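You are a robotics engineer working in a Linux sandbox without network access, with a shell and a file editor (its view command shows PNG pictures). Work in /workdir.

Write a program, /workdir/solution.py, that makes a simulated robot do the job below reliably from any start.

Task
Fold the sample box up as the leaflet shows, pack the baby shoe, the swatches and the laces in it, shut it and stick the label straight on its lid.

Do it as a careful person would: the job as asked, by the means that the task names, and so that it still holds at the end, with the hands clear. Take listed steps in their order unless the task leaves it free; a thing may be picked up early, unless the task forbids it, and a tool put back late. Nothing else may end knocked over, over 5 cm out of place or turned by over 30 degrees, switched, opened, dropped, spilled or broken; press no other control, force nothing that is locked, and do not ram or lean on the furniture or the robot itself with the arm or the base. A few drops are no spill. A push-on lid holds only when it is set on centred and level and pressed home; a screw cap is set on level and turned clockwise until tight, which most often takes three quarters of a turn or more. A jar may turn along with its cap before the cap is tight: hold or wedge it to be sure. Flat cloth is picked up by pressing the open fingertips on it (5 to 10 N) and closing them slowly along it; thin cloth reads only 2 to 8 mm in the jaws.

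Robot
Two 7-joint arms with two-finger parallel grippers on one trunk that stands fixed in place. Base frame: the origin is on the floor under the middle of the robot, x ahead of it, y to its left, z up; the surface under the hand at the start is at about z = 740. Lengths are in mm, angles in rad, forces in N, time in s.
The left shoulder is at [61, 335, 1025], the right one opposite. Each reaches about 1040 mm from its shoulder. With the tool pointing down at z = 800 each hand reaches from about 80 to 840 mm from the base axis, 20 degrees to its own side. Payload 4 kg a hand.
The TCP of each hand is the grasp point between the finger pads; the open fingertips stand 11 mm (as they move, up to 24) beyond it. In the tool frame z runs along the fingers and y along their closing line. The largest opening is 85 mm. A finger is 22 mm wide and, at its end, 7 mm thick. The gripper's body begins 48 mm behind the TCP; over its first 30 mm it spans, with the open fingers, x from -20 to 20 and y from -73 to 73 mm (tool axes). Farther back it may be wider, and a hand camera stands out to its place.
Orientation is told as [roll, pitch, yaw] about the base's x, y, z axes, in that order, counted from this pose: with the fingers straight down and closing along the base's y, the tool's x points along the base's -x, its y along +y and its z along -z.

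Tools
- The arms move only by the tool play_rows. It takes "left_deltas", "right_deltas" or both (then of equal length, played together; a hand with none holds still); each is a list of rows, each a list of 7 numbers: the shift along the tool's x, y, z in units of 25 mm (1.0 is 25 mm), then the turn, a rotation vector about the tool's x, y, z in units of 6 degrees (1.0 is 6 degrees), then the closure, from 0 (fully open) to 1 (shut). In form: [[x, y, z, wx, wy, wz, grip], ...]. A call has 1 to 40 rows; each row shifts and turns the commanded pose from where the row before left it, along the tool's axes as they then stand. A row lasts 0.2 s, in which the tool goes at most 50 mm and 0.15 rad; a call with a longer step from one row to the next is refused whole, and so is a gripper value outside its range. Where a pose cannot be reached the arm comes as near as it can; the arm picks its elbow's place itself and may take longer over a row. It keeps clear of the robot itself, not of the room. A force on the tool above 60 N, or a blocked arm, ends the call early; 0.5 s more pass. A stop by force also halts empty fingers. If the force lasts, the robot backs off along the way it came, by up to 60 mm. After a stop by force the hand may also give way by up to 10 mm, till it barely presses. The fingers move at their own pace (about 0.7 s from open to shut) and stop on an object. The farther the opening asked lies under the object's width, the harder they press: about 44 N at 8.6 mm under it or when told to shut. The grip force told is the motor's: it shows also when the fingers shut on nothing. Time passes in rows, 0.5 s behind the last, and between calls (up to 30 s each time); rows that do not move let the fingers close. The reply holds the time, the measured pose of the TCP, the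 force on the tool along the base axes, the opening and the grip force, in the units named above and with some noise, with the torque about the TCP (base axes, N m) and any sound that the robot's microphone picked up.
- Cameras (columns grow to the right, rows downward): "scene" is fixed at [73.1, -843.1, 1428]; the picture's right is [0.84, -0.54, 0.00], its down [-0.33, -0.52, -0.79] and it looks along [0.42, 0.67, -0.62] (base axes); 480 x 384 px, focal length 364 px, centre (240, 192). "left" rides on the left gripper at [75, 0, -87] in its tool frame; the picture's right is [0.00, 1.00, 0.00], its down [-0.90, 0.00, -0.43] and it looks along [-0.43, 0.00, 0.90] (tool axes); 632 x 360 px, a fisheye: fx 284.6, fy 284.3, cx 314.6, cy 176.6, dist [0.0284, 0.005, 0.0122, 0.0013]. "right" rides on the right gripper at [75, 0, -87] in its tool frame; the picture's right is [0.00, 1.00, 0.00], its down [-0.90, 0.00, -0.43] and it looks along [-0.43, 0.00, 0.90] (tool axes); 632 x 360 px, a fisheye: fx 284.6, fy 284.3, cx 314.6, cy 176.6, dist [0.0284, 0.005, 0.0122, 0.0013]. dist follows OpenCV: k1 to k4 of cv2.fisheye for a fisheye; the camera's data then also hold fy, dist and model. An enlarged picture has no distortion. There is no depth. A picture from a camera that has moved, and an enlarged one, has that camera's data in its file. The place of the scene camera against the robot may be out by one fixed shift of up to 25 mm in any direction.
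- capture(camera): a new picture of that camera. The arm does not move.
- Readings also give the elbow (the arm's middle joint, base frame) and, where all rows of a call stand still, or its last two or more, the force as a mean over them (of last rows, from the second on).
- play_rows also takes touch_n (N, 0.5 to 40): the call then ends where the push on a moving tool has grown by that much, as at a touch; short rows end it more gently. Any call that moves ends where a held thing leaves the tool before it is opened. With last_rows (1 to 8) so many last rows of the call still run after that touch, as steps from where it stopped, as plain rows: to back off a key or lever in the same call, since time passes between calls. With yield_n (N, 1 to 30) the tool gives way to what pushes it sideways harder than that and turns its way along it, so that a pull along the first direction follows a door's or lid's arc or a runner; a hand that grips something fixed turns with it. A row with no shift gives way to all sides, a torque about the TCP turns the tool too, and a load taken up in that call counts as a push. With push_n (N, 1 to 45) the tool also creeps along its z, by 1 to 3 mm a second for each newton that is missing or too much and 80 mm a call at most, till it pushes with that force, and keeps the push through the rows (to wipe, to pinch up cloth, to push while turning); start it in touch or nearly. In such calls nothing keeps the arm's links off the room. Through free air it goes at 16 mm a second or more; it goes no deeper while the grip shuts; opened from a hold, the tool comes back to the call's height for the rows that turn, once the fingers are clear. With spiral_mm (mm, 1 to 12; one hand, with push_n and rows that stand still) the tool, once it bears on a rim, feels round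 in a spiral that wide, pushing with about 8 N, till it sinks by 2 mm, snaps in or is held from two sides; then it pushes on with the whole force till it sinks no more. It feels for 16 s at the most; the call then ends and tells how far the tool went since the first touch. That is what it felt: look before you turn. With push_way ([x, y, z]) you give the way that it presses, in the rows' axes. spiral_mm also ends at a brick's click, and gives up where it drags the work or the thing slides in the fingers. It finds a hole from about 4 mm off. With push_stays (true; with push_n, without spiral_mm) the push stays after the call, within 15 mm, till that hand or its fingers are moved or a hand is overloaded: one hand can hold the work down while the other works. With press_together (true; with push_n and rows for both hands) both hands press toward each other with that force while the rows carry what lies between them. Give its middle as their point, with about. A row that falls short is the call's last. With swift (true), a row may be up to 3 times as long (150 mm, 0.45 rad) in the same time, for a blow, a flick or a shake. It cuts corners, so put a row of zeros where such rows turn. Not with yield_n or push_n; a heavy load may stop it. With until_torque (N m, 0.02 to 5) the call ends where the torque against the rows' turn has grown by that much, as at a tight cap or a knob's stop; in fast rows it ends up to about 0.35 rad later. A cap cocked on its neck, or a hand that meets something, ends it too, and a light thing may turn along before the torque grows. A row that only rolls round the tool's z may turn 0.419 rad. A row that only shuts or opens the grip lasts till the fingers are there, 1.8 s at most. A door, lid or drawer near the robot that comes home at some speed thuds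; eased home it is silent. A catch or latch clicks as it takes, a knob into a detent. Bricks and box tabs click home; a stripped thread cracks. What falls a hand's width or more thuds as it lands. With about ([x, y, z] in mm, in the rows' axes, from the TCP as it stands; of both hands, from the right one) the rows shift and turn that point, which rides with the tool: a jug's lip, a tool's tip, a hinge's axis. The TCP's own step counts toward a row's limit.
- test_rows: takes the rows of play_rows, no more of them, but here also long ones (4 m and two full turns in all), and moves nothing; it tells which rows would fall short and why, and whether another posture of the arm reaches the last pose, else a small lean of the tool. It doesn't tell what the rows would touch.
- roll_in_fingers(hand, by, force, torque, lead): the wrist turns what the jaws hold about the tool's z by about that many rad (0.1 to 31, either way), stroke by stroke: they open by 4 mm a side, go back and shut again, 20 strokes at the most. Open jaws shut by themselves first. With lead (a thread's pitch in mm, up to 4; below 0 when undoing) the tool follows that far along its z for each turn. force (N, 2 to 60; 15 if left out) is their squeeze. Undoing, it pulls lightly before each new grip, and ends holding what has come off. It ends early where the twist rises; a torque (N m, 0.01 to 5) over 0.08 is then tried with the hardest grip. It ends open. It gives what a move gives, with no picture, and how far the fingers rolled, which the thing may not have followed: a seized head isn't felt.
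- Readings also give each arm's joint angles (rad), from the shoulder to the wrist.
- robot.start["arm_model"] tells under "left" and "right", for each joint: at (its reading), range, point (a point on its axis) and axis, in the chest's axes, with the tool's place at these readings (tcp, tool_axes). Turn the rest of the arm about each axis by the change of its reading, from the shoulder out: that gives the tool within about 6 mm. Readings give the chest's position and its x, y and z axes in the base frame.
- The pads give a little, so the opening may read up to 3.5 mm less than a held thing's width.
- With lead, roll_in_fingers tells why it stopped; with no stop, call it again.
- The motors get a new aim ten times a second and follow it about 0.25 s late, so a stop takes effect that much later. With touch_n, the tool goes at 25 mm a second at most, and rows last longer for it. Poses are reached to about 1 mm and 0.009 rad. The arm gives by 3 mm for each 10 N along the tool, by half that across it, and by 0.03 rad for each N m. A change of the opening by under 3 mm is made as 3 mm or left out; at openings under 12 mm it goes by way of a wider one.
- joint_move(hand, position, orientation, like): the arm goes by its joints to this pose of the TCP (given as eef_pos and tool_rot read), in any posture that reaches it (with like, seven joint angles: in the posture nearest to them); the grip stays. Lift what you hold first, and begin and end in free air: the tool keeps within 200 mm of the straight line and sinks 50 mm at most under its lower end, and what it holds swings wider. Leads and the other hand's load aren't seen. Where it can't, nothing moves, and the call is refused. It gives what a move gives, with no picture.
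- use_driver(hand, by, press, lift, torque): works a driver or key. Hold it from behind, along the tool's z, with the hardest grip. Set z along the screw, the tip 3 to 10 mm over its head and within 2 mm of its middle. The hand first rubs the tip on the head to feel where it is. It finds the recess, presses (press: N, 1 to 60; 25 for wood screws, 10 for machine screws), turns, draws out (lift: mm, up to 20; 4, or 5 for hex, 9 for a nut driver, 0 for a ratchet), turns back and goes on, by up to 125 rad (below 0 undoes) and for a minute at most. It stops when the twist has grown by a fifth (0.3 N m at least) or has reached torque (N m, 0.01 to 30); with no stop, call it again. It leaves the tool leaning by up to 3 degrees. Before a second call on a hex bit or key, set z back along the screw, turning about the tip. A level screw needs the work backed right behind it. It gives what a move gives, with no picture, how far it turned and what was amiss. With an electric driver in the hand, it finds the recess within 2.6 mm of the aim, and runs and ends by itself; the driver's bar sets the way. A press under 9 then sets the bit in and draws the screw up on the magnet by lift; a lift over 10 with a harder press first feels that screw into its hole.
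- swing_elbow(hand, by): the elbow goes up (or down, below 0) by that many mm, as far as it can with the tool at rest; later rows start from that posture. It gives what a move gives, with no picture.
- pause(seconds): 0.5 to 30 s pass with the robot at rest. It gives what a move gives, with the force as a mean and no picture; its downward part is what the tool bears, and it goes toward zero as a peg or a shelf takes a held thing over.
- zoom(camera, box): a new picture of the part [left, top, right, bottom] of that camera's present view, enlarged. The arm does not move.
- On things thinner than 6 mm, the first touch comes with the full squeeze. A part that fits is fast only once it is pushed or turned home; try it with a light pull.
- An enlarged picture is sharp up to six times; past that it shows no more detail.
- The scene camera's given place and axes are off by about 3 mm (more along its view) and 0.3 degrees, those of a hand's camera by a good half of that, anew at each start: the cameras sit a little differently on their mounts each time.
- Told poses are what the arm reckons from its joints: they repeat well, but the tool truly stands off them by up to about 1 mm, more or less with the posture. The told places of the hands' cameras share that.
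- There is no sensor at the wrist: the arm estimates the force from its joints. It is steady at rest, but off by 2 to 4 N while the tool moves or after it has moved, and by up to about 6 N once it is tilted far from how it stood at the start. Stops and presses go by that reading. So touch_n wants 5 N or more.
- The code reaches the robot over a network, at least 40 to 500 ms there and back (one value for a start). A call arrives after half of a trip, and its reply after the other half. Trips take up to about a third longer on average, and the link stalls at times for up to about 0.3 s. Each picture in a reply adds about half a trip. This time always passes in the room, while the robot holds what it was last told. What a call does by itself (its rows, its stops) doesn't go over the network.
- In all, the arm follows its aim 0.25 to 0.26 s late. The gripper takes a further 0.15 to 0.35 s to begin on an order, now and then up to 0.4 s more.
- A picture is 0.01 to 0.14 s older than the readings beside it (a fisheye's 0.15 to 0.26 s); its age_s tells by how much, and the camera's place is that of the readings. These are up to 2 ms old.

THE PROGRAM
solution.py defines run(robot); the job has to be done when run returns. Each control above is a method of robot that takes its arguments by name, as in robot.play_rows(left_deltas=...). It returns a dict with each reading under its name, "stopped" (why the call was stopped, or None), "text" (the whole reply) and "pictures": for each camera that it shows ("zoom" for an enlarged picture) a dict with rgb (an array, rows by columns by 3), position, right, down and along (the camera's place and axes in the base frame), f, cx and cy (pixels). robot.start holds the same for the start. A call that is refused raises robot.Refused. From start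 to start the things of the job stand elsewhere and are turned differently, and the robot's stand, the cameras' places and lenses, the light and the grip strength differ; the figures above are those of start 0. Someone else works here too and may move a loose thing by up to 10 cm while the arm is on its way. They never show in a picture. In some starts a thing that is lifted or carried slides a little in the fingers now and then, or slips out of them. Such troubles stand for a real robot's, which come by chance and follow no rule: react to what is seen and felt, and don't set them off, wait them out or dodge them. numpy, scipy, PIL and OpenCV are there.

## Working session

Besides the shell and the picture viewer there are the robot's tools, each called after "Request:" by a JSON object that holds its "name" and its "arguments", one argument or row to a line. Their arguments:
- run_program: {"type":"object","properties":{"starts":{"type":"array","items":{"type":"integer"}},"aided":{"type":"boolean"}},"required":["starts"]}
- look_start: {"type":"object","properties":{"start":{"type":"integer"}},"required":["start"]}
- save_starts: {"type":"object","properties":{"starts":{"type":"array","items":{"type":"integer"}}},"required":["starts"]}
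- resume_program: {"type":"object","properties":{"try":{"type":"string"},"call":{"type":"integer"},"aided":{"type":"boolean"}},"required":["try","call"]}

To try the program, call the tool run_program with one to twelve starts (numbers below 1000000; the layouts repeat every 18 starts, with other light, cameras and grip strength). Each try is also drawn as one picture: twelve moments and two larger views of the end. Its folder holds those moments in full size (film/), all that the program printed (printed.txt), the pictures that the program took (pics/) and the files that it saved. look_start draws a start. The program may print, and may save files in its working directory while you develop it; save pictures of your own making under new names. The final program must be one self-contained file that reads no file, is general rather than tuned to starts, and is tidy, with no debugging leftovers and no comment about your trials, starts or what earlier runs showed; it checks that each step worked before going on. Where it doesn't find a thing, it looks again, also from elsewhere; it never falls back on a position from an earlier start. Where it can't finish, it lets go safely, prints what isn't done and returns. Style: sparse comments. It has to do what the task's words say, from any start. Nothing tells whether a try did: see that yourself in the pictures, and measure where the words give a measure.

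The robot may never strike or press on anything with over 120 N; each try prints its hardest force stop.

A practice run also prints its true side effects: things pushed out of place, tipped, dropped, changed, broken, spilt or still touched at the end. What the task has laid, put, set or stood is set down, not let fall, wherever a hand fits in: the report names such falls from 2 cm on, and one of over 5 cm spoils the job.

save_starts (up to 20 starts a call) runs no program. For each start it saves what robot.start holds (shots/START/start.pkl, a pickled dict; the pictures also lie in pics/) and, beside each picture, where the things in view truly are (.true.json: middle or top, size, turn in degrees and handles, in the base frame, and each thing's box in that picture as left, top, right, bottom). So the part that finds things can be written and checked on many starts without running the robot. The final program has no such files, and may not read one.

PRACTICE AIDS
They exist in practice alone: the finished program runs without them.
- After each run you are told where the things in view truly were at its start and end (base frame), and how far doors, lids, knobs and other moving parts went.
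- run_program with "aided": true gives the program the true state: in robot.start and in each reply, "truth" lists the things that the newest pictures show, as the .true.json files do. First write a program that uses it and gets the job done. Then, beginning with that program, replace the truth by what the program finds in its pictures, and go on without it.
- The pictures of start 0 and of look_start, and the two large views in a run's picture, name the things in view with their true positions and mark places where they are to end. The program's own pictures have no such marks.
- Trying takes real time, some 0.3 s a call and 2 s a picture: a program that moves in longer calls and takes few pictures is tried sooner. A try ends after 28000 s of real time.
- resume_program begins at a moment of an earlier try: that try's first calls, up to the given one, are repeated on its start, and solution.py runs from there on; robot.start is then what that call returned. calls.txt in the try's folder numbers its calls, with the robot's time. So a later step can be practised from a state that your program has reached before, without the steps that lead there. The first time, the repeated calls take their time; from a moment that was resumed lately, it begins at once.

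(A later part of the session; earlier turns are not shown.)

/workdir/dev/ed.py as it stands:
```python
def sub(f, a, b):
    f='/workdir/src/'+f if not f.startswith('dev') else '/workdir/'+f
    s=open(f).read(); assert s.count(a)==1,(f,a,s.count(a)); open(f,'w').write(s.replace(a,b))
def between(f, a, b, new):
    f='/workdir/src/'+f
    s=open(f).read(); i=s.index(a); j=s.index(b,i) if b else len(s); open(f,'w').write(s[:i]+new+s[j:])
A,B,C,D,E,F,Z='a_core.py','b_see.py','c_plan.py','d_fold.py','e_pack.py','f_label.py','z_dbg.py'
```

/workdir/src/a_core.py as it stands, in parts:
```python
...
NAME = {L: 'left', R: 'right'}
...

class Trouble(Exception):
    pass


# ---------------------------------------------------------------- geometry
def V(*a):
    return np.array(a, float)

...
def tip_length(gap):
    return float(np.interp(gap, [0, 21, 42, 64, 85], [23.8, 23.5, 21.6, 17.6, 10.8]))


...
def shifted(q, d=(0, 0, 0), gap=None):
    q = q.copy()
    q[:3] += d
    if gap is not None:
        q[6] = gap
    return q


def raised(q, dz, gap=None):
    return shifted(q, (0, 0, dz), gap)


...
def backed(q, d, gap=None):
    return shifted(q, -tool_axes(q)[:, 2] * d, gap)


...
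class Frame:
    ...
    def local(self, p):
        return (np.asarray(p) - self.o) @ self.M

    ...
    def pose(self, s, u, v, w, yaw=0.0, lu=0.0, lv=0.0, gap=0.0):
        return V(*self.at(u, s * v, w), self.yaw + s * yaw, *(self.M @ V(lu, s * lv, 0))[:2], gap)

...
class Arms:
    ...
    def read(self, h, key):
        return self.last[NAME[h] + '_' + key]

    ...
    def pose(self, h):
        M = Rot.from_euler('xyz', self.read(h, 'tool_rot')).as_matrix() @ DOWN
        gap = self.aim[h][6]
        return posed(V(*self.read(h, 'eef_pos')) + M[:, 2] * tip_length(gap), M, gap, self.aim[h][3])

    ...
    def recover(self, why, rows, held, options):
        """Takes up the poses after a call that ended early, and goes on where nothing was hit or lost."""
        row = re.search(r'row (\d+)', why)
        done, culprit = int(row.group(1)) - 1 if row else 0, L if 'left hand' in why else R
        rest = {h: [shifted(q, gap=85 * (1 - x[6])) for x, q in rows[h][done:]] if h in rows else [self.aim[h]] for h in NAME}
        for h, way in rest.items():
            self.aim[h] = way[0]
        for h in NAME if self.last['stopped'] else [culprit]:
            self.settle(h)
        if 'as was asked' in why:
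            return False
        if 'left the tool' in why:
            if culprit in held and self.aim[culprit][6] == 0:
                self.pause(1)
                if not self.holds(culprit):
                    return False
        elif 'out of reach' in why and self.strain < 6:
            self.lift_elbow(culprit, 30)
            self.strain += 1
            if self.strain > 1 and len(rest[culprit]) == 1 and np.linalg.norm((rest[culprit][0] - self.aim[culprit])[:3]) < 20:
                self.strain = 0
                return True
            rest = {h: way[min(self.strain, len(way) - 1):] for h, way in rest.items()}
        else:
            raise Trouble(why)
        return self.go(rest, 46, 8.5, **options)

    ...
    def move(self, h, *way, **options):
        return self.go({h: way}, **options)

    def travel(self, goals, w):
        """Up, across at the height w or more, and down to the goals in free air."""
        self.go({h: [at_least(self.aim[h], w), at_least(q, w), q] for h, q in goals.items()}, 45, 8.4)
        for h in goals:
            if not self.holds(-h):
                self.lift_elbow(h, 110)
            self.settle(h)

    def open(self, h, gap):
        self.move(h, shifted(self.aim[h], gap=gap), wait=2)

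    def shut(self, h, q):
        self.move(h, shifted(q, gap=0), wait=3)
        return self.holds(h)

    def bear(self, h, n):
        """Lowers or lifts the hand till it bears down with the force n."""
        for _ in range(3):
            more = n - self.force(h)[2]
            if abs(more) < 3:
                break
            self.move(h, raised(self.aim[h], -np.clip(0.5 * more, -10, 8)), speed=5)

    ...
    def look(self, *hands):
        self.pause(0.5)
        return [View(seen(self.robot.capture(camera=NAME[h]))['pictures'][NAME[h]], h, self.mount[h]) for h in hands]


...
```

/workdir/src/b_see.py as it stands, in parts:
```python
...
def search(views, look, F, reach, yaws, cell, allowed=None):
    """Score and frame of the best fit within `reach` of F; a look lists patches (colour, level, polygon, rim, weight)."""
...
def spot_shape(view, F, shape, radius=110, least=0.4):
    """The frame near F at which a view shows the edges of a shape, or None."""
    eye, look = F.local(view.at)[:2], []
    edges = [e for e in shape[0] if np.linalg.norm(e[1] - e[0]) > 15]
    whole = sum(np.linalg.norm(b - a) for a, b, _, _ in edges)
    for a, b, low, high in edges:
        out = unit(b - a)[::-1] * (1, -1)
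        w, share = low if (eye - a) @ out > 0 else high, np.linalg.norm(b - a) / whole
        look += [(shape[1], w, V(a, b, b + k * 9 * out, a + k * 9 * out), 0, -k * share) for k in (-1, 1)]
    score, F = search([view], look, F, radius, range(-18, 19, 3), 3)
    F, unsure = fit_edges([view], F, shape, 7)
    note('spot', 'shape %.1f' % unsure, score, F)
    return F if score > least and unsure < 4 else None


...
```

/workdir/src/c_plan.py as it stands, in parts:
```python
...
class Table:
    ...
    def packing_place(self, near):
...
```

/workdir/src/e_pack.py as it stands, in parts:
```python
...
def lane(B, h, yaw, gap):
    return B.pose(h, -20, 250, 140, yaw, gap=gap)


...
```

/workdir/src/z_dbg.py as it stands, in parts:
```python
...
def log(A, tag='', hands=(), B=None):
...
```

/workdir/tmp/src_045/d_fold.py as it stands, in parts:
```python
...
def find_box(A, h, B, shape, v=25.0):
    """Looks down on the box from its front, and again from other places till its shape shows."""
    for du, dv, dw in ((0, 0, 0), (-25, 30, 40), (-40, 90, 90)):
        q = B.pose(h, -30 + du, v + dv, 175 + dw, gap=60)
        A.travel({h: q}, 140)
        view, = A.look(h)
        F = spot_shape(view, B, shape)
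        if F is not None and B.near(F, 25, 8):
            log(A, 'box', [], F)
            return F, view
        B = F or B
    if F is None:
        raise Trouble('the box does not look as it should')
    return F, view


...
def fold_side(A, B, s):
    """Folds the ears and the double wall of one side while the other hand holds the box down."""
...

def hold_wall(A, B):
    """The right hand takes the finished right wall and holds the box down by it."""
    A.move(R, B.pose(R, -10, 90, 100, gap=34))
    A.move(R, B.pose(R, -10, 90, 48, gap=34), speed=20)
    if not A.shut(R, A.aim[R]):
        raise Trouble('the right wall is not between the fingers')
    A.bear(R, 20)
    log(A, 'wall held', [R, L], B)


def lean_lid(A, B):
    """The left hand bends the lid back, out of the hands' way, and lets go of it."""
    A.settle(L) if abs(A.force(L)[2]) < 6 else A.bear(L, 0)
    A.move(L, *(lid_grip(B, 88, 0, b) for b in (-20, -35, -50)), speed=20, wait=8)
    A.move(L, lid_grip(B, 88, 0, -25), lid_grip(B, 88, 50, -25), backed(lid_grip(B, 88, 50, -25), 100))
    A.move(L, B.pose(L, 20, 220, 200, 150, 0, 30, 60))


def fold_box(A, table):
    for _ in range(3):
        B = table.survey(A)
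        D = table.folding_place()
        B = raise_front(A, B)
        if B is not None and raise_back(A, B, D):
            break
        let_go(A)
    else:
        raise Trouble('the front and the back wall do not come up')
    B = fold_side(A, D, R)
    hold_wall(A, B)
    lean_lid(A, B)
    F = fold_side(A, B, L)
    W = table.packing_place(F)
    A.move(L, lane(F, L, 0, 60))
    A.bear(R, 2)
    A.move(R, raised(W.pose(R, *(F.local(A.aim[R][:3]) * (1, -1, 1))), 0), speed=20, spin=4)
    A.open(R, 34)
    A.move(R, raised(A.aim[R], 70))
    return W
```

```bash
cd /workdir; cat src/e_pack.py src/f_label.py src/z_dbg.py
```

```text
# ---------------------------------------------------------------- packing
# For each thing: the hand, the grip's place along the thing and its height, the opening, and the widths of a good grip.
PICKS = {'baby shoe': (R, -18, 18, 70, (22, 54)), 'swatches': (R, 0, 3, 85, (60, 72)), 'laces': (L, 0, 3, 85, (68, 81))}
# Where each thing goes in the tray: u, the level that it rests on, the hand's yaw and its lean along u.
BERTHS = {'baby shoe': (25, CARD, 90, -14), 'swatches': (-30, CARD, 0, 0), 'laces': (-27, CARD + HEIGHT['swatches'], 0, 0)}
BOX = [(rect(-66, 66, -95, 95), 72), (rect(60, 160, -145, 145), 230)]
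WALLS = [(rect(-200, -63, -200, 200), 70), (rect(63, 200, -200, 200), 70), (rect(90, 200, -200, 200), 230),
         (rect(-200, 200, 85, 200), 71), (rect(-200, 200, -200, -85), 71)]


def lane(B, h, yaw, gap):
    return B.pose(h, -20, 250, 140, yaw, gap=gap)


def clearance(q, solids):
    """The least room between a hand, on its way in to q, and solids (frame, outline, height)."""
    half = q[6] / 2
    body = [(a * x, b * y, -s) for a in (-1, 1) for b in (-1, 0, 1)
            for s, x, y in ((0, 11, half + 7), (20, 11, half + 15), (51, 15, half + 32), (90, 20, 75), (140, 32, 32), (220, 32, 32))]
    body += [(x, y, -s) for x in (-58, 58, 92) for y in (-20, 20) for s in (96, 139)]
    points = q[:3] + np.concatenate([V(*body) - (0, 0, d) for d in (0, 25, 50, 75)]) @ tool_axes(q).T
    room = []
    for F, outline, height in solids:
        p = F.local(points)
        room.append(np.maximum(np.maximum(outline.min(0) - p[:, :2], p[:, :2] - outline.max(0)).max(1), p[:, 2] - height).min())
    return min(room)


def pick_pose(F, name, gap, solids, usual):
    """The grip on a thing that best keeps the hand off the solids, how far it leans toward its camera, and its room."""
    h, along, w, _, _ = PICKS[name]
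    shoe, options = name == 'baby shoe', []
    for flip in (0, 180):
        yaw = h * 140 + wrap(F.yaw + flip + (0 if shoe else 90) - h * 140)
        for a in (0, -12, 12, -24, 24, -36):
            for b in (0, -10, 10, -20, 20) if shoe else (0,):
                q = V(*F.at(along, 0, w + 11 * abs(cs(a)[1])), yaw, *(rz(yaw) @ V(-a, b, 0))[:2], gap)
                room, arm = clearance(q, solids), min(reach(h, backed(q, d)) for d in (0, 75))
                cost = (np.interp(room, (-40, 5, 15), (300, 12, 0)) + np.interp(arm, (150, 255, 280, 680, 800), (300, 10, 0, 0, 300))
                        + 0.3 * abs(a) + 0.7 * abs(b) + 0.04 * abs(yaw - usual) + 3 * max(0, abs(h * yaw - 145) - 155))
                options.append((cost, q, a, room))
    note('grip', *min(options, key=lambda o: o[0])[1:])
    return min(options, key=lambda o: o[0])[1:]


def pick(A, table, B, name, inside):
    """Grips a thing on the table or inside the tray; gives which way it points and the lean of the grip, or None."""
    (h, _, _, gap, (narrowest, widest)), (u, level, yaw, _) = PICKS[name], BERTHS[name]
    if inside:
        F, solids, gap = B.moved(u, 0, 90, level), [(B, *wall) for wall in WALLS], gap - 20 * (name == 'baby shoe')
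    else:
        F, solids = table.things[name], [(B, *part) for part in BOX]
        solids += [(G, OUTLINE[k], HEIGHT[k]) for k, G in table.things.items() if k != name]
        A.move(h, lane(B, h, 60, 60))
    q, lean, room = pick_pose(F, name, gap, solids, h * (yaw + 60))
    for _ in range(5):
        A.travel({h: backed(q, 85)}, 140)
        G = spot(A.look(h), name, F, table.within)
        if G is None and inside:
            return None
        G = G or table.seek(A, name)
        same, F = F.near(G, 12, 12, 180), G
        q, lean, room = pick_pose(F, name, gap, solids, A.aim[h][3])
        if inside and room < -5:
            return None
        if same:
            break
    if not inside:
        table.things[name] = F
    A.move(h, backed(q, 75), backed(q, 45), speed=20)
    A.move(h, q, speed=12, touch_n=14)
    if A.pose(h)[2] < q[2] + 5 and A.shut(h, q) and narrowest < A.width(h) < widest:
        log(A, 'gripped', [h])
        return np.sign(cs(q[3]) @ cs(F.yaw)), lean
    log(A, 'missed', [h])
    A.open(h, gap)
    A.move(h, backed(A.aim[h], 85), speed=25)
    return None


def level_way(a, b):
    """Poses from a to b along which the lean turns with the hand, so that what it holds stays level."""
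    spin = b[3] - a[3]
    return [turned(a, spin * t) * (1 - t) + turned(b, spin * (t - 1)) * t for t in np.linspace(0, 1, 2 + int(abs(spin) / 45))[1:]]


def stow(A, B, name, toe, lean, inside):
    """Carries the held thing low over the wall and sets it down in the tray; False where it was lost or met the rim."""
    (h, along, w, _, _), (u, level, yaw, lu) = PICKS[name], BERTHS[name]
    shoe, tilt, grip = name == 'baby shoe', abs(cs(lean)[1]), A.aim[h]
    w += 11 * tilt + (3 if shoe else 12 * tilt)
    P = lambda d, gap=0.0, v=0: B.pose(h, u + d * cs(lu)[1], v + along * toe, level + w + d, yaw, lu, -lean * shoe, gap)
    over = 92 - level
    if inside:
        way = [raised(grip, 12), P(16)]
    else:
        up = at_least(backed(grip, 60), 92 + w)
        way = [backed(grip, 60), up, *level_way(up, P(over, 0, 250)), P(over)]
    if not A.move(h, *way, speed=32):
        return False
    A.move(h, *map(P, (14, 11, 8, 5, 2, -1)), speed=15, touch_n=10)
    log(A, 'set', [h], B)
    if not A.holds(h):
        A.move(h, P(120), speed=20)
        return False
    if A.pose(h)[2] > P(24)[2]:
        A.move(h, P(over + 15), speed=20)
        A.move(h, *way[-2::-1], speed=32)
        let_go(A, h)
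        return False
    A.open(h, min(85, A.width(h) + 9))
    A.move(h, P(120, A.aim[h][6]), speed=20)
    return True


def pack(A, table, B, name):
    """Packs a thing till a look into the tray shows it there; one that fell in is taken up and set down properly."""
    h, areas, fell = PICKS[name][0], [], False
    colour, w, least = {'baby shoe': ('red', 25, 1000), 'swatches': ('pale', 20, 300), 'laces': ('blue', 30, 250)}[name]
    for _ in range(9):
        A.travel({-h: lane(B, -h, 0, 60)}, 140)
        B, view = find_box(A, h, B, TRAY)
        areas.append(9 * 38 * 53 * share(view, colour, B, [(u, v, w) for u in range(-51, 61, 3) for v in range(-78, 79, 3)]))
        log(A, 'in tray %s %d' % (name, areas[-1]), [], B)
        inside = areas[-1] > areas[0] + least
        if inside and not fell:
            table.things.pop(name)
            return B
        grip = pick(A, table, B, name, inside)
        fell = grip is not None and not stow(A, B, name, *grip, inside)
    raise Trouble('the %s cannot be got into the box' % name)


# ---------------------------------------------------------------- shutting
HINGE = V(64, 0, 69.7)


def lid_axes(bend):
    """Along the lid from its hinge, and out of its inner face; the lid stands upright at 0."""
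    c, s = cs(bend)
    return V(-s, 0, c), V(-c, 0, -s)


def top_grip(B, h, bend, gap, v=-40.0):
    """Jaws across the tuck flap, on the other hand's half."""
    u, _, w = HINGE + 140 * lid_axes(bend)[0]
    return B.pose(h, u, v, w, 270, 0, 24, gap)


def wing_grip(B, s, bend, out, ahead, gap):
    """Jaws across the lid from its side; `out` and `ahead` place the front fingertip from the wing's crease."""
    (e, n), v = lid_axes(bend), V(0, 1, 0)
    c, sn = cs(68)
    return B.grip(s, HINGE + (82 + out) * v + 92 * e + (ahead - gap / 2) * n, c * e + sn * v, c * v - sn * e, gap, 270)


def fold_wing(A, B, s, rest):
    """One hand holds the lid upright while the hand s folds its wing flat on it and keeps hold of both."""
    ahead = B.M @ V(12, 0, 0)
    A.go({-s: [B.pose(-s, -20, 150, 300, 200, 0, 24, 75), shifted(top_grip(B, -s, rest, 75, 115), ahead)],
          s: [B.pose(s, -20, 220, 200, 200, 0, 40, 44), wing_grip(B, s, 0, 100, 0, 44)]})
    for lean in (rest, rest + 22, rest - 22):
        A.move(-s, shifted(top_grip(B, -s, lean, 75), ahead), speed=25)
        if A.shut(-s, top_grip(B, -s, lean, 0)):
            break
        A.open(-s, 75)
        A.move(-s, shifted(top_grip(B, -s, lean, 75, 115), ahead))
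    else:
        raise Trouble('the lid cannot be got hold of')
    A.move(-s, *(raised(top_grip(B, -s, a, 0), -3) for a in span(lean, 0, 10)), speed=15)
    A.bear(-s, 12)
    log(A, 'upright', [-s], B)
    for _ in range(3):
        A.move(s, wing_grip(B, s, 0, 85, -26, 44), wing_grip(B, s, 0, 36, -24, 44), speed=25)
        A.move(s, *(wing_grip(B, s, 0, *p, 44) for p in ((36, 0), (28, 18), (14, 29), (0, 33), (-13, 30), (-23, 23))), speed=12)
        A.move(s, wing_grip(B, s, 0, -22, 12, 22), wing_grip(B, s, 0, -20, 1, 0), speed=6, wait=6)
        log(A, 'wing flat', [s, -s], B)
        if 4.3 < A.width(s) < 12:
            A.open(-s, 30)
            A.move(-s, raised(top_grip(B, -s, 0, 30, -10), 65), speed=25)
            return
        A.move(s, wing_grip(B, s, 0, -20, 22, 44), wait=2)
        A.move(s, wing_grip(B, s, 0, 85, 22, 44), speed=15)
    raise Trouble('the %s wing does not fold' % NAME[s])


def tuck_pose(B, bend, fold, deeper):
    """The right fingertip on the outside of the tuck flap."""
    e, (d, inward) = lid_axes(bend)[0], lid_axes(bend + fold)
    lean = -np.interp(bend + fold, (100, 170, 200), (0, 14, 30))
    off = 1.4 + 10 * abs(inward @ lid_axes(90 - lean)[0]) - deeper
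    return B.pose(R, *(HINGE + (0, -35, 0) + 123.7 * e + 34 * d - off * inward), 180, lean, 8)


def on_lid(B, bend, above=0.0):
    return B.pose(R, *(HINGE + 100 * lid_axes(bend)[0] + (0, 0, 1.6 + 10 * abs(cs(bend)[0]) + above)), 180, 0, 8)


def tuck_in(A, B):
    """The left hand lowers the lid while the right steers the tuck flap inside the front wall and then takes over."""
    hold = lambda a, gap=0: raised(wing_grip(B, L, a, -20, 1 + gap / 2, gap), -3)
    F, bends = B.moved(5, 0), np.linspace(28, 66, 8)
    A.go({L: [hold(a) for a in (0, 14, 28)], R: [raised(tuck_pose(B, 28, 0, -15), 70)]}, 30)
    A.move(R, tuck_pose(B, 28, 0, -12))
    for folded, fold in ((0, 106), (106, 118), (118, 130)):
        A.move(R, *(tuck_pose(F, 28, f, f / 25) for f in span(folded, fold, 14)), speed=12)
        log(A, 'tuck', [L, R], B)
        ways = {L: [hold(a) for a in bends], R: [tuck_pose(F, a, fold, 5) for a in bends]}
        A.go(ways, 8, abreast=True)
        log(A, 'lid 66', [L, R], B)
        if A.pose(L)[2] < A.aim[L][2] + 4:
            break
        A.go({h: way[::-1] for h, way in ways.items()}, 12, abreast=True)
    else:
        raise Trouble('the tuck flap does not go in')
    off = tuck_pose(F, 66, 105, -18)
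    A.move(R, off, raised(off, 55), on_lid(B, 66, 25), on_lid(B, 66, -3), speed=20)
    A.move(L, hold(66, 12), wait=2)
    A.move(L, *(wing_grip(B, L, 66, *p) for p in ((-14, 12, 30), (-4, 16, 36), (16, 16, 36))),
           raised(wing_grip(B, L, 66, 40, 16, 36), 30), raised(wing_grip(B, L, 66, 75, 16, 36), 50), speed=8)
    log(A, 'left away', [L, R], B)


def side_view(B):
    return B.pose(R, -20, 170, 110, 270, 15, 45, 85)


def shut_box(A, B):
    fold_wing(A, B, R, -24)
    A.move(L, B.pose(L, 64, 220, 250, 270, 0, 40, 44))
    A.move(R, wing_grip(B, R, 0, -20, 22, 44), wait=2)
    A.move(R, wing_grip(B, R, 0, 70, 22, 44), speed=15)
    A.move(R, B.pose(R, -20, 200, 200, 120, 0, 30, 60))
    B, _ = find_box(A, R, B, TRAY)
    fold_wing(A, B, L, -12)
    tuck_in(A, B)
    A.move(R, on_lid(B, 75), on_lid(B, 83), speed=6)
    for deep in (4, 8, 11):
        A.move(R, on_lid(B, 90, -deep), speed=6, wait=4)
        log(A, 'shut', [R], B)
        A.move(R, on_lid(B, 90, 25), speed=5)
        A.go({R: [on_lid(B, 90, 100)], L: [aside(L, 240, 18)]})
        B, _ = find_box(A, R, B, SHUT)
        A.travel({R: side_view(B)}, 160)
        ajar = share(A.look(R)[0], 'card', B, [(u, 82, w) for u in range(-55, -19, 5) for w in (78, 81, 84)])
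        log(A, 'ajar %.2f' % ajar, [], B)
        if ajar < 0.3:
            return B
        A.travel({R: on_lid(B, 90, 60)}, 200)
    raise Trouble('the lid does not stay shut')


# ---------------------------------------------------------------- the label
# How far past its place the hand holds the label, how high over the lid, and how steeply.
LAYING = [(12, 110, 0), (12, 72, 21), (9, 50, 21), (6, 36, 21), (3.5, 26, 21)]


def label_place(B):
    return B.moved(2, -20)


def label_grip(G, psi, du, dv, w, slope=0.0, roll=0.0, gap=0.0):
    """Jaws across the label's near left corner, coming in from `psi` degrees left of straight ahead."""
    M = turn((roll, slope, 0), 1)
    c, s = cs(psi)
    return G.grip(L, V(du - 31 - 11 * s, 38 + dv, w), M @ V(-c, s, 0), M @ V(s, c, 0), gap, 220)


def laying(S, psi, past, w, slope):
    return label_grip(S, psi, past, -past, LID + w, slope, slope)


def label_angle(G):
    return next((psi for psi in range(80, 25, -5) if reach(L, label_grip(G, psi, 0, 0, 75)) < 660), 25)


def fetch_label(A, table, B):
    """Peels the label off its feeder by the corner that overhangs; gives the angle of the grip."""
    G = table.things['label']
    for _ in range(4):
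        A.travel({L: G.pose(L, -40, 0, 150, 180, gap=60)}, 170)
        views = A.look(L)
        F = spot(views, 'label', G, table.within) or table.seek(A, 'label')
        same, G = G.near(F, 25, 10), F
        if same:
            break
    table.things['label'] = G = fit_edges(views, G, ON_FEEDER, 5)[0]
    psi = label_angle(G)
    P = lambda d=0.0, gap=0.0: label_grip(G, psi, 0, 0, 75.2 + d, gap=gap)
    peeled = lambda d: label_grip(G, psi, 0, -d * d / 100, 75.2 + d, 0, math.degrees(math.asin(d / 45)))
    A.move(L, backed(P(90, 18), 50), backed(P(0, 18), 50))
    A.settle(L)
    A.move(L, P(0, 18), speed=15)
    A.shut(L, P())
    log(A, 'pinch %d' % psi, [L], G)
    slack = A.force(L)[2]
    A.move(L, *map(peeled, (4, 8, 12, 16)), speed=1.5, wait=2)
    log(A, 'peeled', [L], G)
    if slack - A.force(L)[2] > 4:
        A.move(L, *map(peeled, (20, 25, 30)), speed=1.5, wait=2)
    A.move(L, P(40), P(110), speed=10)
    log(A, 'up', [L], G)
    return psi


def watch_pose(B):
    return B.pose(R, 0, 110, 160, 90, 10, 25, 60)


def lay_label(A, B, psi):
    """Lays the label's far part on the lid and steers it to its place; False where the hand holds none."""
    # While its corner is held up, the label shows a little turned and shifted from where it will lie.
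    S, T = label_place(B).moved(3, 0, -3.5), label_place(B).moved(1.5, 0)
    for p, speed in zip(LAYING, (30, 20, 6, 6, 6)):
        A.move(L, laying(T, psi, *p), speed=speed)
    for _ in range(4):
        view, = A.look(R)
        F = spot_shape(view, S, LAID, 45, 0.25)
        log(A, 'laid', [L], S)
        if F is None or S.near(F, 5, 2.2):
            break
        T = Frame(*(S.o + rz(S.yaw - F.yaw) @ (T.o - F.o))[:2], T.yaw + S.yaw - F.yaw)
        A.move(L, *(laying(T, psi, *p) for p in LAYING[1:]), speed=8)
    return share(view, 'card', S, [(u, v, LID) for u in range(-30, 31, 5) for v in range(-35, 21, 5)]) < 0.7


def stick_label(A, table, B):
    for _ in range(3):
        A.travel({R: watch_pose(B)}, 160)
        psi = fetch_label(A, table, B)
        if lay_label(A, B, psi):
            break
        A.move(L, at_least(A.aim[L], 180))
        let_go(A, L)
    else:
        raise Trouble('the label does not come off its feeder')
    S = label_place(B)
    q = S.pose(R, 22, 22, LID + 2.5, 90, 0, 15)
    A.move(R, raised(q, 30), raised(q, 10))
    A.press(R, q, 15)
    A.move(L, raised(A.aim[L], 3, 10), wait=2)
    A.move(L, backed(A.aim[L], 20), speed=3)
    A.move(L, backed(A.aim[L], 60), at_least(backed(A.aim[L], 80), 190), aside(L, 240, 18))
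    A.move(R, raised(q, 30))
    B, view = find_box(A, R, B, SHUT)
    S = spot_shape(view, S, ON_LID, 30) or S
    dabs = [S.pose(R, u, -v, LID, 90, gap=40) for v in (-38, -13, 13, 38) for u in (14, 0, -14)]
    A.move(R, raised(dabs[0], 30))
    A.move(R, *(p for q in dabs for p in (raised(q, 5), *[pushing(R, q, (0, 0, -12))] * 2, raised(q, 5))), speed=10)
    B, view = find_box(A, R, B, SHUT)
    F = spot_shape(view, label_place(B), ON_LID, 30)
    note('label', F, B)
    if F is None or not label_place(B).near(F, 15, 5):
        raise Trouble('the label is not straight in its place')


# ---------------------------------------------------------------- the job
def let_go(A, *hands):
    """Sets down what the hands hold, opens them and lifts them."""
    hands = hands or tuple(NAME)
    for h in hands:
        A.settle(h)
    holding = [h for h in hands if A.holds(h)]
    if holding:
        depth = min(A.aim[h][2] for h in holding) - TABLE - 4
        A.go({h: [raised(A.aim[h], -depth)] for h in holding}, 10, touch_n=8)
    A.go({h: [shifted(A.aim[h], gap=min(85, A.width(h) + 20))] for h in hands}, wait=2)
    A.go({h: [backed(A.aim[h], 50), at_least(backed(A.aim[h], 50), 160)] for h in hands}, 20)


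def run(robot):
    A, table = Arms(robot), Table()
    left = ['folding the box', *('packing the ' + name for name in PICKS), 'shutting the box', 'labelling it']
    try:
        B = fold_box(A, table)
        left.pop(0)
        for name in PICKS:
            B = pack(A, table, B, name)
            left.pop(0)
        B = shut_box(A, B)
        left.pop(0)
        stick_label(A, table, B)
        left.pop(0)
        A.move(R, aside(R, 90, 60))
    except (Trouble, robot.Refused) as why:
        print('Stopped: %s. Not done: %s.' % (why, ', '.join(left) or 'nothing'))
        try:
            let_go(A)
        except (Trouble, robot.Refused) as why:
            print('The hands could not be drawn back: %s.' % why)


SHORT = {'front wall': 'F', 'back wall': 'B', 'lid': 'Lid', 'tuck flap': 'T', 'left front ear': 'LFe', 'left back ear': 'LBe',
         'right front ear': 'RFe', 'right back ear': 'RBe', 'left outer wall': 'LO', 'left wall top': 'LT', 'left inner wall': 'LI',
         'right outer wall': 'RO', 'right wall top': 'RT', 'right inner wall': 'RI', 'left lid wing': 'LW', 'right lid wing': 'RW'}
SEEN, TRUE, PEND, CALLS = {}, {}, [], [0]


def out(s):
    with open('log.txt', 'a') as f:
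        f.write(s + '\n')


def seen(r):
    TRUE.update({t['name']: t for t in r.get('truth', [])})
    return r


def fmt(x):
    if isinstance(x, Frame):
        return '(%.1f,%.1f,%.1f)' % (*x.o[:2], x.yaw)
    if isinstance(x, np.ndarray):
        return str(np.round(x, 1).tolist())
    return '%.2f' % x if isinstance(x, float) else str(x)


def true_of(name):
    t = TRUE.get({'blank': 'sample box', 'boot': 'football boot'}.get(name, name))
    return t and 'T(%d,%d,%d)' % (*t['centre'][:2], wrap(t['yaw'] + (0 if name == 'laces' else 90)))


def note(*a):
    name = a[1] if a[0] == 'spot' else a[0]
    name = 'blank' if name.startswith('shape') else name
    out('   ' + ' '.join(map(fmt, a)) + ' ' + (true_of(name) or ''))


def trace(A):
    seen(A.last)
    for ln in A.last['text'].split('\n'):
        if ln and not ln.startswith(('t:', 'left_', 'right_', 'chest', 'left joints', 'right joints', 'stops so', 'hardest')):
            out(' !! t%.0f %s' % (A.last['t'], ln[:200]))


def log(A, tag='', hands=(), B=None):
    T = {t['name']: t for t in A.last.get('truth', [])}
    s = '%s t%.0f' % (tag, A.last['t'])
    for h in hands:
        p, f = A.pose(h)[:3], A.force(h)
        d = A.aim[h][:3] - p
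        if B is not None:
            p, f, d = B.local(p), f @ B.M, d @ B.M
        s += ' %s[%.1f %.1f %.1f] d[%.0f %.0f %.0f] f[%.0f %.0f %.0f]' % (NAME[h][0], *p, *d, *f)
        s += ' e%d j%d,%d,%d' % (A.slant(h), *np.degrees(A.read(h, 'joint angles')[4:]))
        if A.width(h) > 1:
            s += ' w%.1f' % A.width(h)
    if 'sample box' in T and B is not None:
        b = T['sample box']
        s += ' box%.0f,%.0f,%.0f/%d' % (*B.local(b['centre'])[:2], wrap(b['yaw'] + 90 - B.yaw), b['tilt'])
    for k, v in SHORT.items():
        if 'sample box ' + k in T:
            a = T['sample box ' + k]['now']
            if abs(a - SEEN.get(k, 0)) > 1.9:
                s += ' %s%.0f' % (v, a)
                SEEN[k] = a
    out(s)
```

```bash
cd /workdir; cat dev/sum.sh; cat dev/dry.py; ls runs/048; ls runs/048/* | head -30; nproc
```

```text
#!/bin/bash
# usage: sum.sh NNN  -> compact summary of a batch
python3 - "$1" <<'PY'
import sys,glob,re
for d in sorted(glob.glob('/workdir/runs/%s_start*'%sys.argv[1]),key=lambda d:int(d.split('start')[1])):
    n=int(d.split('start')[1]); P=open(d+'/printed.txt').read().strip()
    try: L=open(d+'/log.txt').read().split('\n')
    except OSError: print(n,P); continue
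    g=lambda p:[l for l in L if l.strip().startswith(p)]
    f=lambda l:[list(map(float,x.split(','))) for x in re.findall(r'\(([-\d.,]+)\)',l)]
    s='%d(%d)'%(n,n%18)
    for k,want in (('survey',1),('push',3),('pinched',1),('lid t',1),('hem',2),('pressed',2),('outside',2),('gripped',3),('missed',0),('wing flat',2),('tuck',1),('shut',1),('pinch ',1),('laid',1),('elbow',None)):
        if want is not None and len(g(k))!=want: s+=' %s*%d'%(k,len(g(k)))
    s+=' set'+str([float(re.search(r'\[\S+ \S+ (\S+)\]',l).group(1)) for l in g('set')])
    s+=' clk'+''.join(l.split()[3] for l in g('outside'))+' out'+str([float(l.split()[1]) for l in g('outside')]).replace('0.0','0')
    s+=' ajar'+','.join(l.split()[1] for l in g('ajar'))
    if g('label') and len(f(g('label')[0]))>1:
        F,B=f(g('label')[0])[:2]; i=max(k for k,l in enumerate(L) if l.startswith('laid')); la=f(L[i-1])[0]
        import math; c,sn=math.cos(math.radians(B[2])),math.sin(math.radians(B[2])); dx,dy=F[0]-B[0],F[1]-B[1]
        s+=' label(%.0f,%.0f,%.1f) laid%.1f'%(c*dx+sn*dy,-sn*dx+c*dy,F[2]-B[2],la[2]-B[2])
    ev=[l for l in L if l.startswith(' !!') and 'click' not in l and 'as was asked' not in l]
    k=[i for i,l in enumerate(L) if l.startswith('in tray')]; k=k[0] if k else len(L)
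    ev=[l for i,l in enumerate(L) if l in ev and not('left the tool' in l and i<k and any(x.startswith(('down','pressed','loose')) for x in L[max(0,i-3):i]))]
    print(s,P[:200]); 
    for l in ev[:5]: print('     ',re.sub('; the commanded.*|approached as far as the arm can|\(1 is at the shoulder\)','',l)[:150])
PY
"""Kinematic dry run of solution.py with mocked vision. usage: dry.py start..."""
import sys,importlib.util,inspect,os
sys.path.insert(0,'/workdir/dev')
from fake import *
import p1
from multiprocessing import Pool
H={'baby shoe':44,'swatches':17,'laces':18,'boot':70,'label':75}
BOOT={1:(483,-408),2:(433,-458),3:(433,-408),4:(433,-458),6:(583,-458),7:(433,-508),9:(433,-358),10:(583,-408),11:(483,-508),12:(483,-358),13:(433,-558),15:(483,-458),16:(483,-408)}
def hand(p,M,g):
    tip=p+M[:,2]*np.interp(g,[0,21,42,64,85],[23.8,23.5,21.6,17.6,10.8]); P=[]
    for s,x,y in ((0,11,g/2+6.5),(15,11,g/2+13),(33,13,g/2+20),(51,15,g/2+32),(70,18,(g/2+32+62+g*.15)/2),(90,20,62+g*.15),(130,32,32),(200,32,32),(270,32,32),(333,32,32)):
        P+=[(a*x,b*y,-s) for a in(-1,0,1) for b in(-1,1)]
    P+=[(x,y,-s) for x in(58,92,-58) for y in(-20,20) for s in(96,139)]
    return tip+np.array(P)@M.T
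def one(n):
    sp=importlib.util.spec_from_file_location('sol','/workdir/solution.py'); m=importlib.util.module_from_spec(sp); sp.loader.exec_module(m)
    T=p1.scene(n); th={}
    for k in ('baby shoe','swatches','laces','boot','feeder'):
        try: F=p1.tf(T,k); th['label' if k=='feeder' else k]=m.Frame(*F.o[:2],F.yaw)
        except KeyError: th[k]=m.Frame(*BOOT[n],0)
    b=T['sample box']; B0=m.Frame(*b['centre'][:2],wrap(b['yaw']+90))
    msgs={}; gone=set()
    def where():
        fs=[f for f in inspect.stack() if f.filename.endswith('solution.py') and f.function not in('go','move','travel','open','shut','press','<genexpr>','bear')]
        return '%s:%d'%(fs[0].function,fs[0].lineno)
    def say(kind,val,extra=''):
        k=(where(),kind)
        if k not in msgs or val<msgs[k][0]: msgs[k]=(val,extra)
    class F2(Fake):
        def play_rows(s,**kw):
            hs=[h for h in s.K if kw.get(h+'_deltas')]; N=len(kw[hs[0]+'_deltas']); w=where()
            for i in range(N):
                for h in hs:
                    p,M=s.P[h]; r=V(*kw[h+'_deltas'][i])
                    assert np.linalg.norm(r[:3])<=2.0 and np.linalg.norm(r[3:6])*math.radians(6)<=0.15 and 0<=r[6]<=1,r
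                    p=p+M@r[:3]*25; M=M@turn(r[3:6],6); s.g[h]=85*(1-r[6]); s.P[h]=(p,M)
                    s.q[h],e,a=s.K[h].ik(p,M,s.q[h],1,15)
                    if e+a*3>3: say(h[0]+' short',-round(e+a*3),str(np.degrees(s.q[h]).astype(int).tolist()))
                    P=hand(p,M,s.g[h])
                    for k,F in th.items():
                        if k in gone or (w.startswith('pick') and k==state['name']): continue
                        o=m.OUTLINE[k]; q=F.local(P)
                        for lo,hi,top in ([(o.min(0),o.max(0),H[k])] if not(k=='label' and w.startswith('fetch')) else [((-14,-60),(96,60),75)]):
                            d=np.maximum(np.maximum(lo-q[:,:2],q[:,:2]-hi).max(1),q[:,2]-top).min()
                            if d<6: say(h[0]+' hits '+k,round(d))
                    if P[18:,2].min()<745: say(h[0]+' table',round(P[18:,2].min()-740))
                (P,r),(Q,u)=s.body('left'),s.body('right')
                d=np.linalg.norm(P[:,None]-Q[None],axis=-1)-r[:,None]-u[None]
                if d.min()<NEAR: say('near',int(d.min()),str(tuple(map(int,np.unravel_index(d.argmin(),d.shape)))))
            s.t+=N*0.2+0.7; s.n+=1
            return s.reply('heard: click, click')
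    state={'name':None}
    m.out=lambda s:None; m.log=lambda *a,**k:None; m.trace=lambda A:None; places=[]
    m.note=lambda *a: places.append(np.round(a[2:]).astype(int).tolist()) if a[0]=='place' else grips.append([int(a[1][3]),int(a[2]),int(a[3])]) if a[0]=='grip' else None; grips=[]
    m.Arms.look=lambda A,*h:[m.View.__new__(m.View) for _ in h]
    class VV:
        def __init__(s,*a): s.hand=a[1] if a else 1
        def remount(s,m): pass
    m.View=VV; m.Arms.look=lambda A,*hs:[VV(0,h) for h in hs]
    m.spot_blank=lambda v:B0; m.edge_marks=lambda *a:[range(200)]; m.fit_mounts=lambda *a:{1:0,-1:0}; m.fit_edges=lambda v,F,*a:(F,0)
    m.table_edge=lambda *a:th['boot'].o[0]-205-50*(n in(8,13,4,11) and {8:1}.get(n,0)); m.spot=lambda v,name,*a,**k:th[name]; m.spot_shape=lambda v,F,*a:F
    m.Arms.holds=lambda A,h:A.aim[h][6]==0; m.Arms.bear=lambda *a:None; m.Arms.lift_elbow=lambda *a:None
    def width(A,h):
        f=inspect.stack()[1].function
        return {'baby shoe':33,'swatches':66,'laces':76}[state['name']] if f in('pick','stow') else 6 if f=='fold_wing' else min(85,A.read(h,'gripper_width'))
    m.Arms.width=width
    def share(v,c,*a): return 0 if c=='card' or state['name'] not in gone else 1
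    m.share=share
    pack0,pick0=m.pack,m.pick
    def pack(A,t,B,name): state['name']=name; return pack0(A,t,B,name)
    def pick(A,t,B,name,i): r=pick0(A,t,B,name,i); gone.add(name); return r
    m.pack,m.pick=pack,pick
    f=F2(n); f.n=0; m.run(f)
    return '== %d t%.0f calls %d %s psi %d %s\n'%(n,f.t,f.n,places,m.label_angle(th['label']),grips[1::2])+''.join('   %s %s %s %s\n'%(*k,*v) for k,v in msgs.items())
if __name__=='__main__':
    with Pool(2) as p:
        for r in p.imap(one,[int(a) for a in sys.argv[1:]]): print(r,end='',flush=True)
2ls: cannot access 'runs/048': No such file or directory
ls: cannot access 'runs/048/*': No such file or directory
```

```bash
cd /workdir; cp -r src src_048; python3 - <<'EOF'
import sys
sys.path.insert(0,'/workdir/dev')
from ed import *
sub(A,'''class Trouble(Exception):
    pass
''','''class Trouble(Exception):
    pass


class Bump(Trouble):
    pass
''')
sub(A,"            raise Trouble(why)\n","            raise Bump(why)\n")
sub(A,'''    def open(self, h, gap):
        self.move(h, shifted(self.aim[h], gap=gap), wait=2)
''','''    def jaws(self, h, gap):
        """Sets the opening while the hand stays where it is."""
        self.move(h, backed(self.aim[h], tip_length(self.aim[h][6]) - tip_length(gap), gap), wait=2)
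''')
import re
for f in ('src/d_fold.py','src/e_pack.py','src/f_label.py'):
    s=open(f).read().replace('A.open(','A.jaws('); open(f,'w').write(s)
# wider search on later looks
sub(B,"    score, F = search([view], look, F, radius, range(-18, 19, 3), 3)\n","    turns = max(6, radius // 18)\n    score, F = search([view], look, F, radius, range(-3 * turns, 3 * turns + 1, 3), 3)\n")
sub(D,'''    for du, dv, dw in ((0, 0, 0), (-25, 30, 40), (-40, 90, 90)):
        q = B.pose(h, -30 + du, v + dv, 175 + dw, gap=60)
        A.travel({h: q}, 140)
        view, = A.look(h)
        F = spot_shape(view, B, shape)
''','''    for du, dv, dw in ((0, 0, 0), (-25, 30, 40), (-40, 90, 90), (-60, 0, 110)):
        A.travel({h: B.pose(h, -30 + du, v + dv, 175 + dw, gap=60)}, 140)
        view, = A.look(h)
        F = spot_shape(view, B, shape, 110 + dw)
''')
between(D,'def hold_wall(A, B):','def lean_lid(','''def hold_wall(A, B, h):
    """Takes a finished side wall and holds the box down by it."""
    A.move(h, B.pose(h, -10, 90, 100, gap=34))
    A.move(h, B.pose(h, -10, 90, 48, gap=34), speed=20)
    if not A.shut(h, A.aim[h]):
        raise Trouble('the %s wall is not between the fingers' % NAME[h])
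    A.bear(h, 20)
    log(A, 'wall held', [R, L], B)


def slide_box(A, B, W, h):
    """Slides the box from B to W by the wall that the hand holds, and lets go of it."""
    A.move(-h, lane(B, -h, 0, 60))
    A.bear(h, 2)
    A.move(h, W.pose(h, *(B.local(A.aim[h][:3]) * (1, h, 1))), speed=20, spin=4)
    A.jaws(h, 34)
    A.move(h, raised(A.aim[h], 70))
    return W


''')
between(D,"    hold_wall(A, B)\n    lean_lid","    return W\n\x00" if 0 else "    A.move(R, raised(A.aim[R], 70))\n    return W","""    hold_wall(A, B, R)
    lean_lid(A, B)
    B = fold_side(A, B, L)
    return slide_box(A, B, table.packing_place(B), R)
@@""")
s=open('src/d_fold.py').read(); print(s[s.index('def fold_box'):])
EOF
cat dev/ed.py
```

```text
def fold_box(A, table):
    for _ in range(3):
        B = table.survey(A)
        D = table.folding_place()
        B = raise_front(A, B)
        if B is not None and raise_back(A, B, D):
            break
        let_go(A)
    else:
        raise Trouble('the front and the back wall do not come up')
    B = fold_side(A, D, R)
    hold_wall(A, B, R)
    lean_lid(A, B)
    B = fold_side(A, B, L)
    return slide_box(A, B, table.packing_place(B), R)
@@    A.move(R, raised(A.aim[R], 70))
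    return W

def sub(f, a, b):
    f='/workdir/src/'+f if not f.startswith('dev') else '/workdir/'+f
    s=open(f).read(); assert s.count(a)==1,(f,a,s.count(a)); open(f,'w').write(s.replace(a,b))
def between(f, a, b, new):
    f='/workdir/src/'+f
    s=open(f).read(); i=s.index(a); j=s.index(b,i) if b else len(s); open(f,'w').write(s[:i]+new+s[j:])
A,B,C,D,E,F,Z='a_core.py','b_see.py','c_plan.py','d_fold.py','e_pack.py','f_label.py','z_dbg.py'
```

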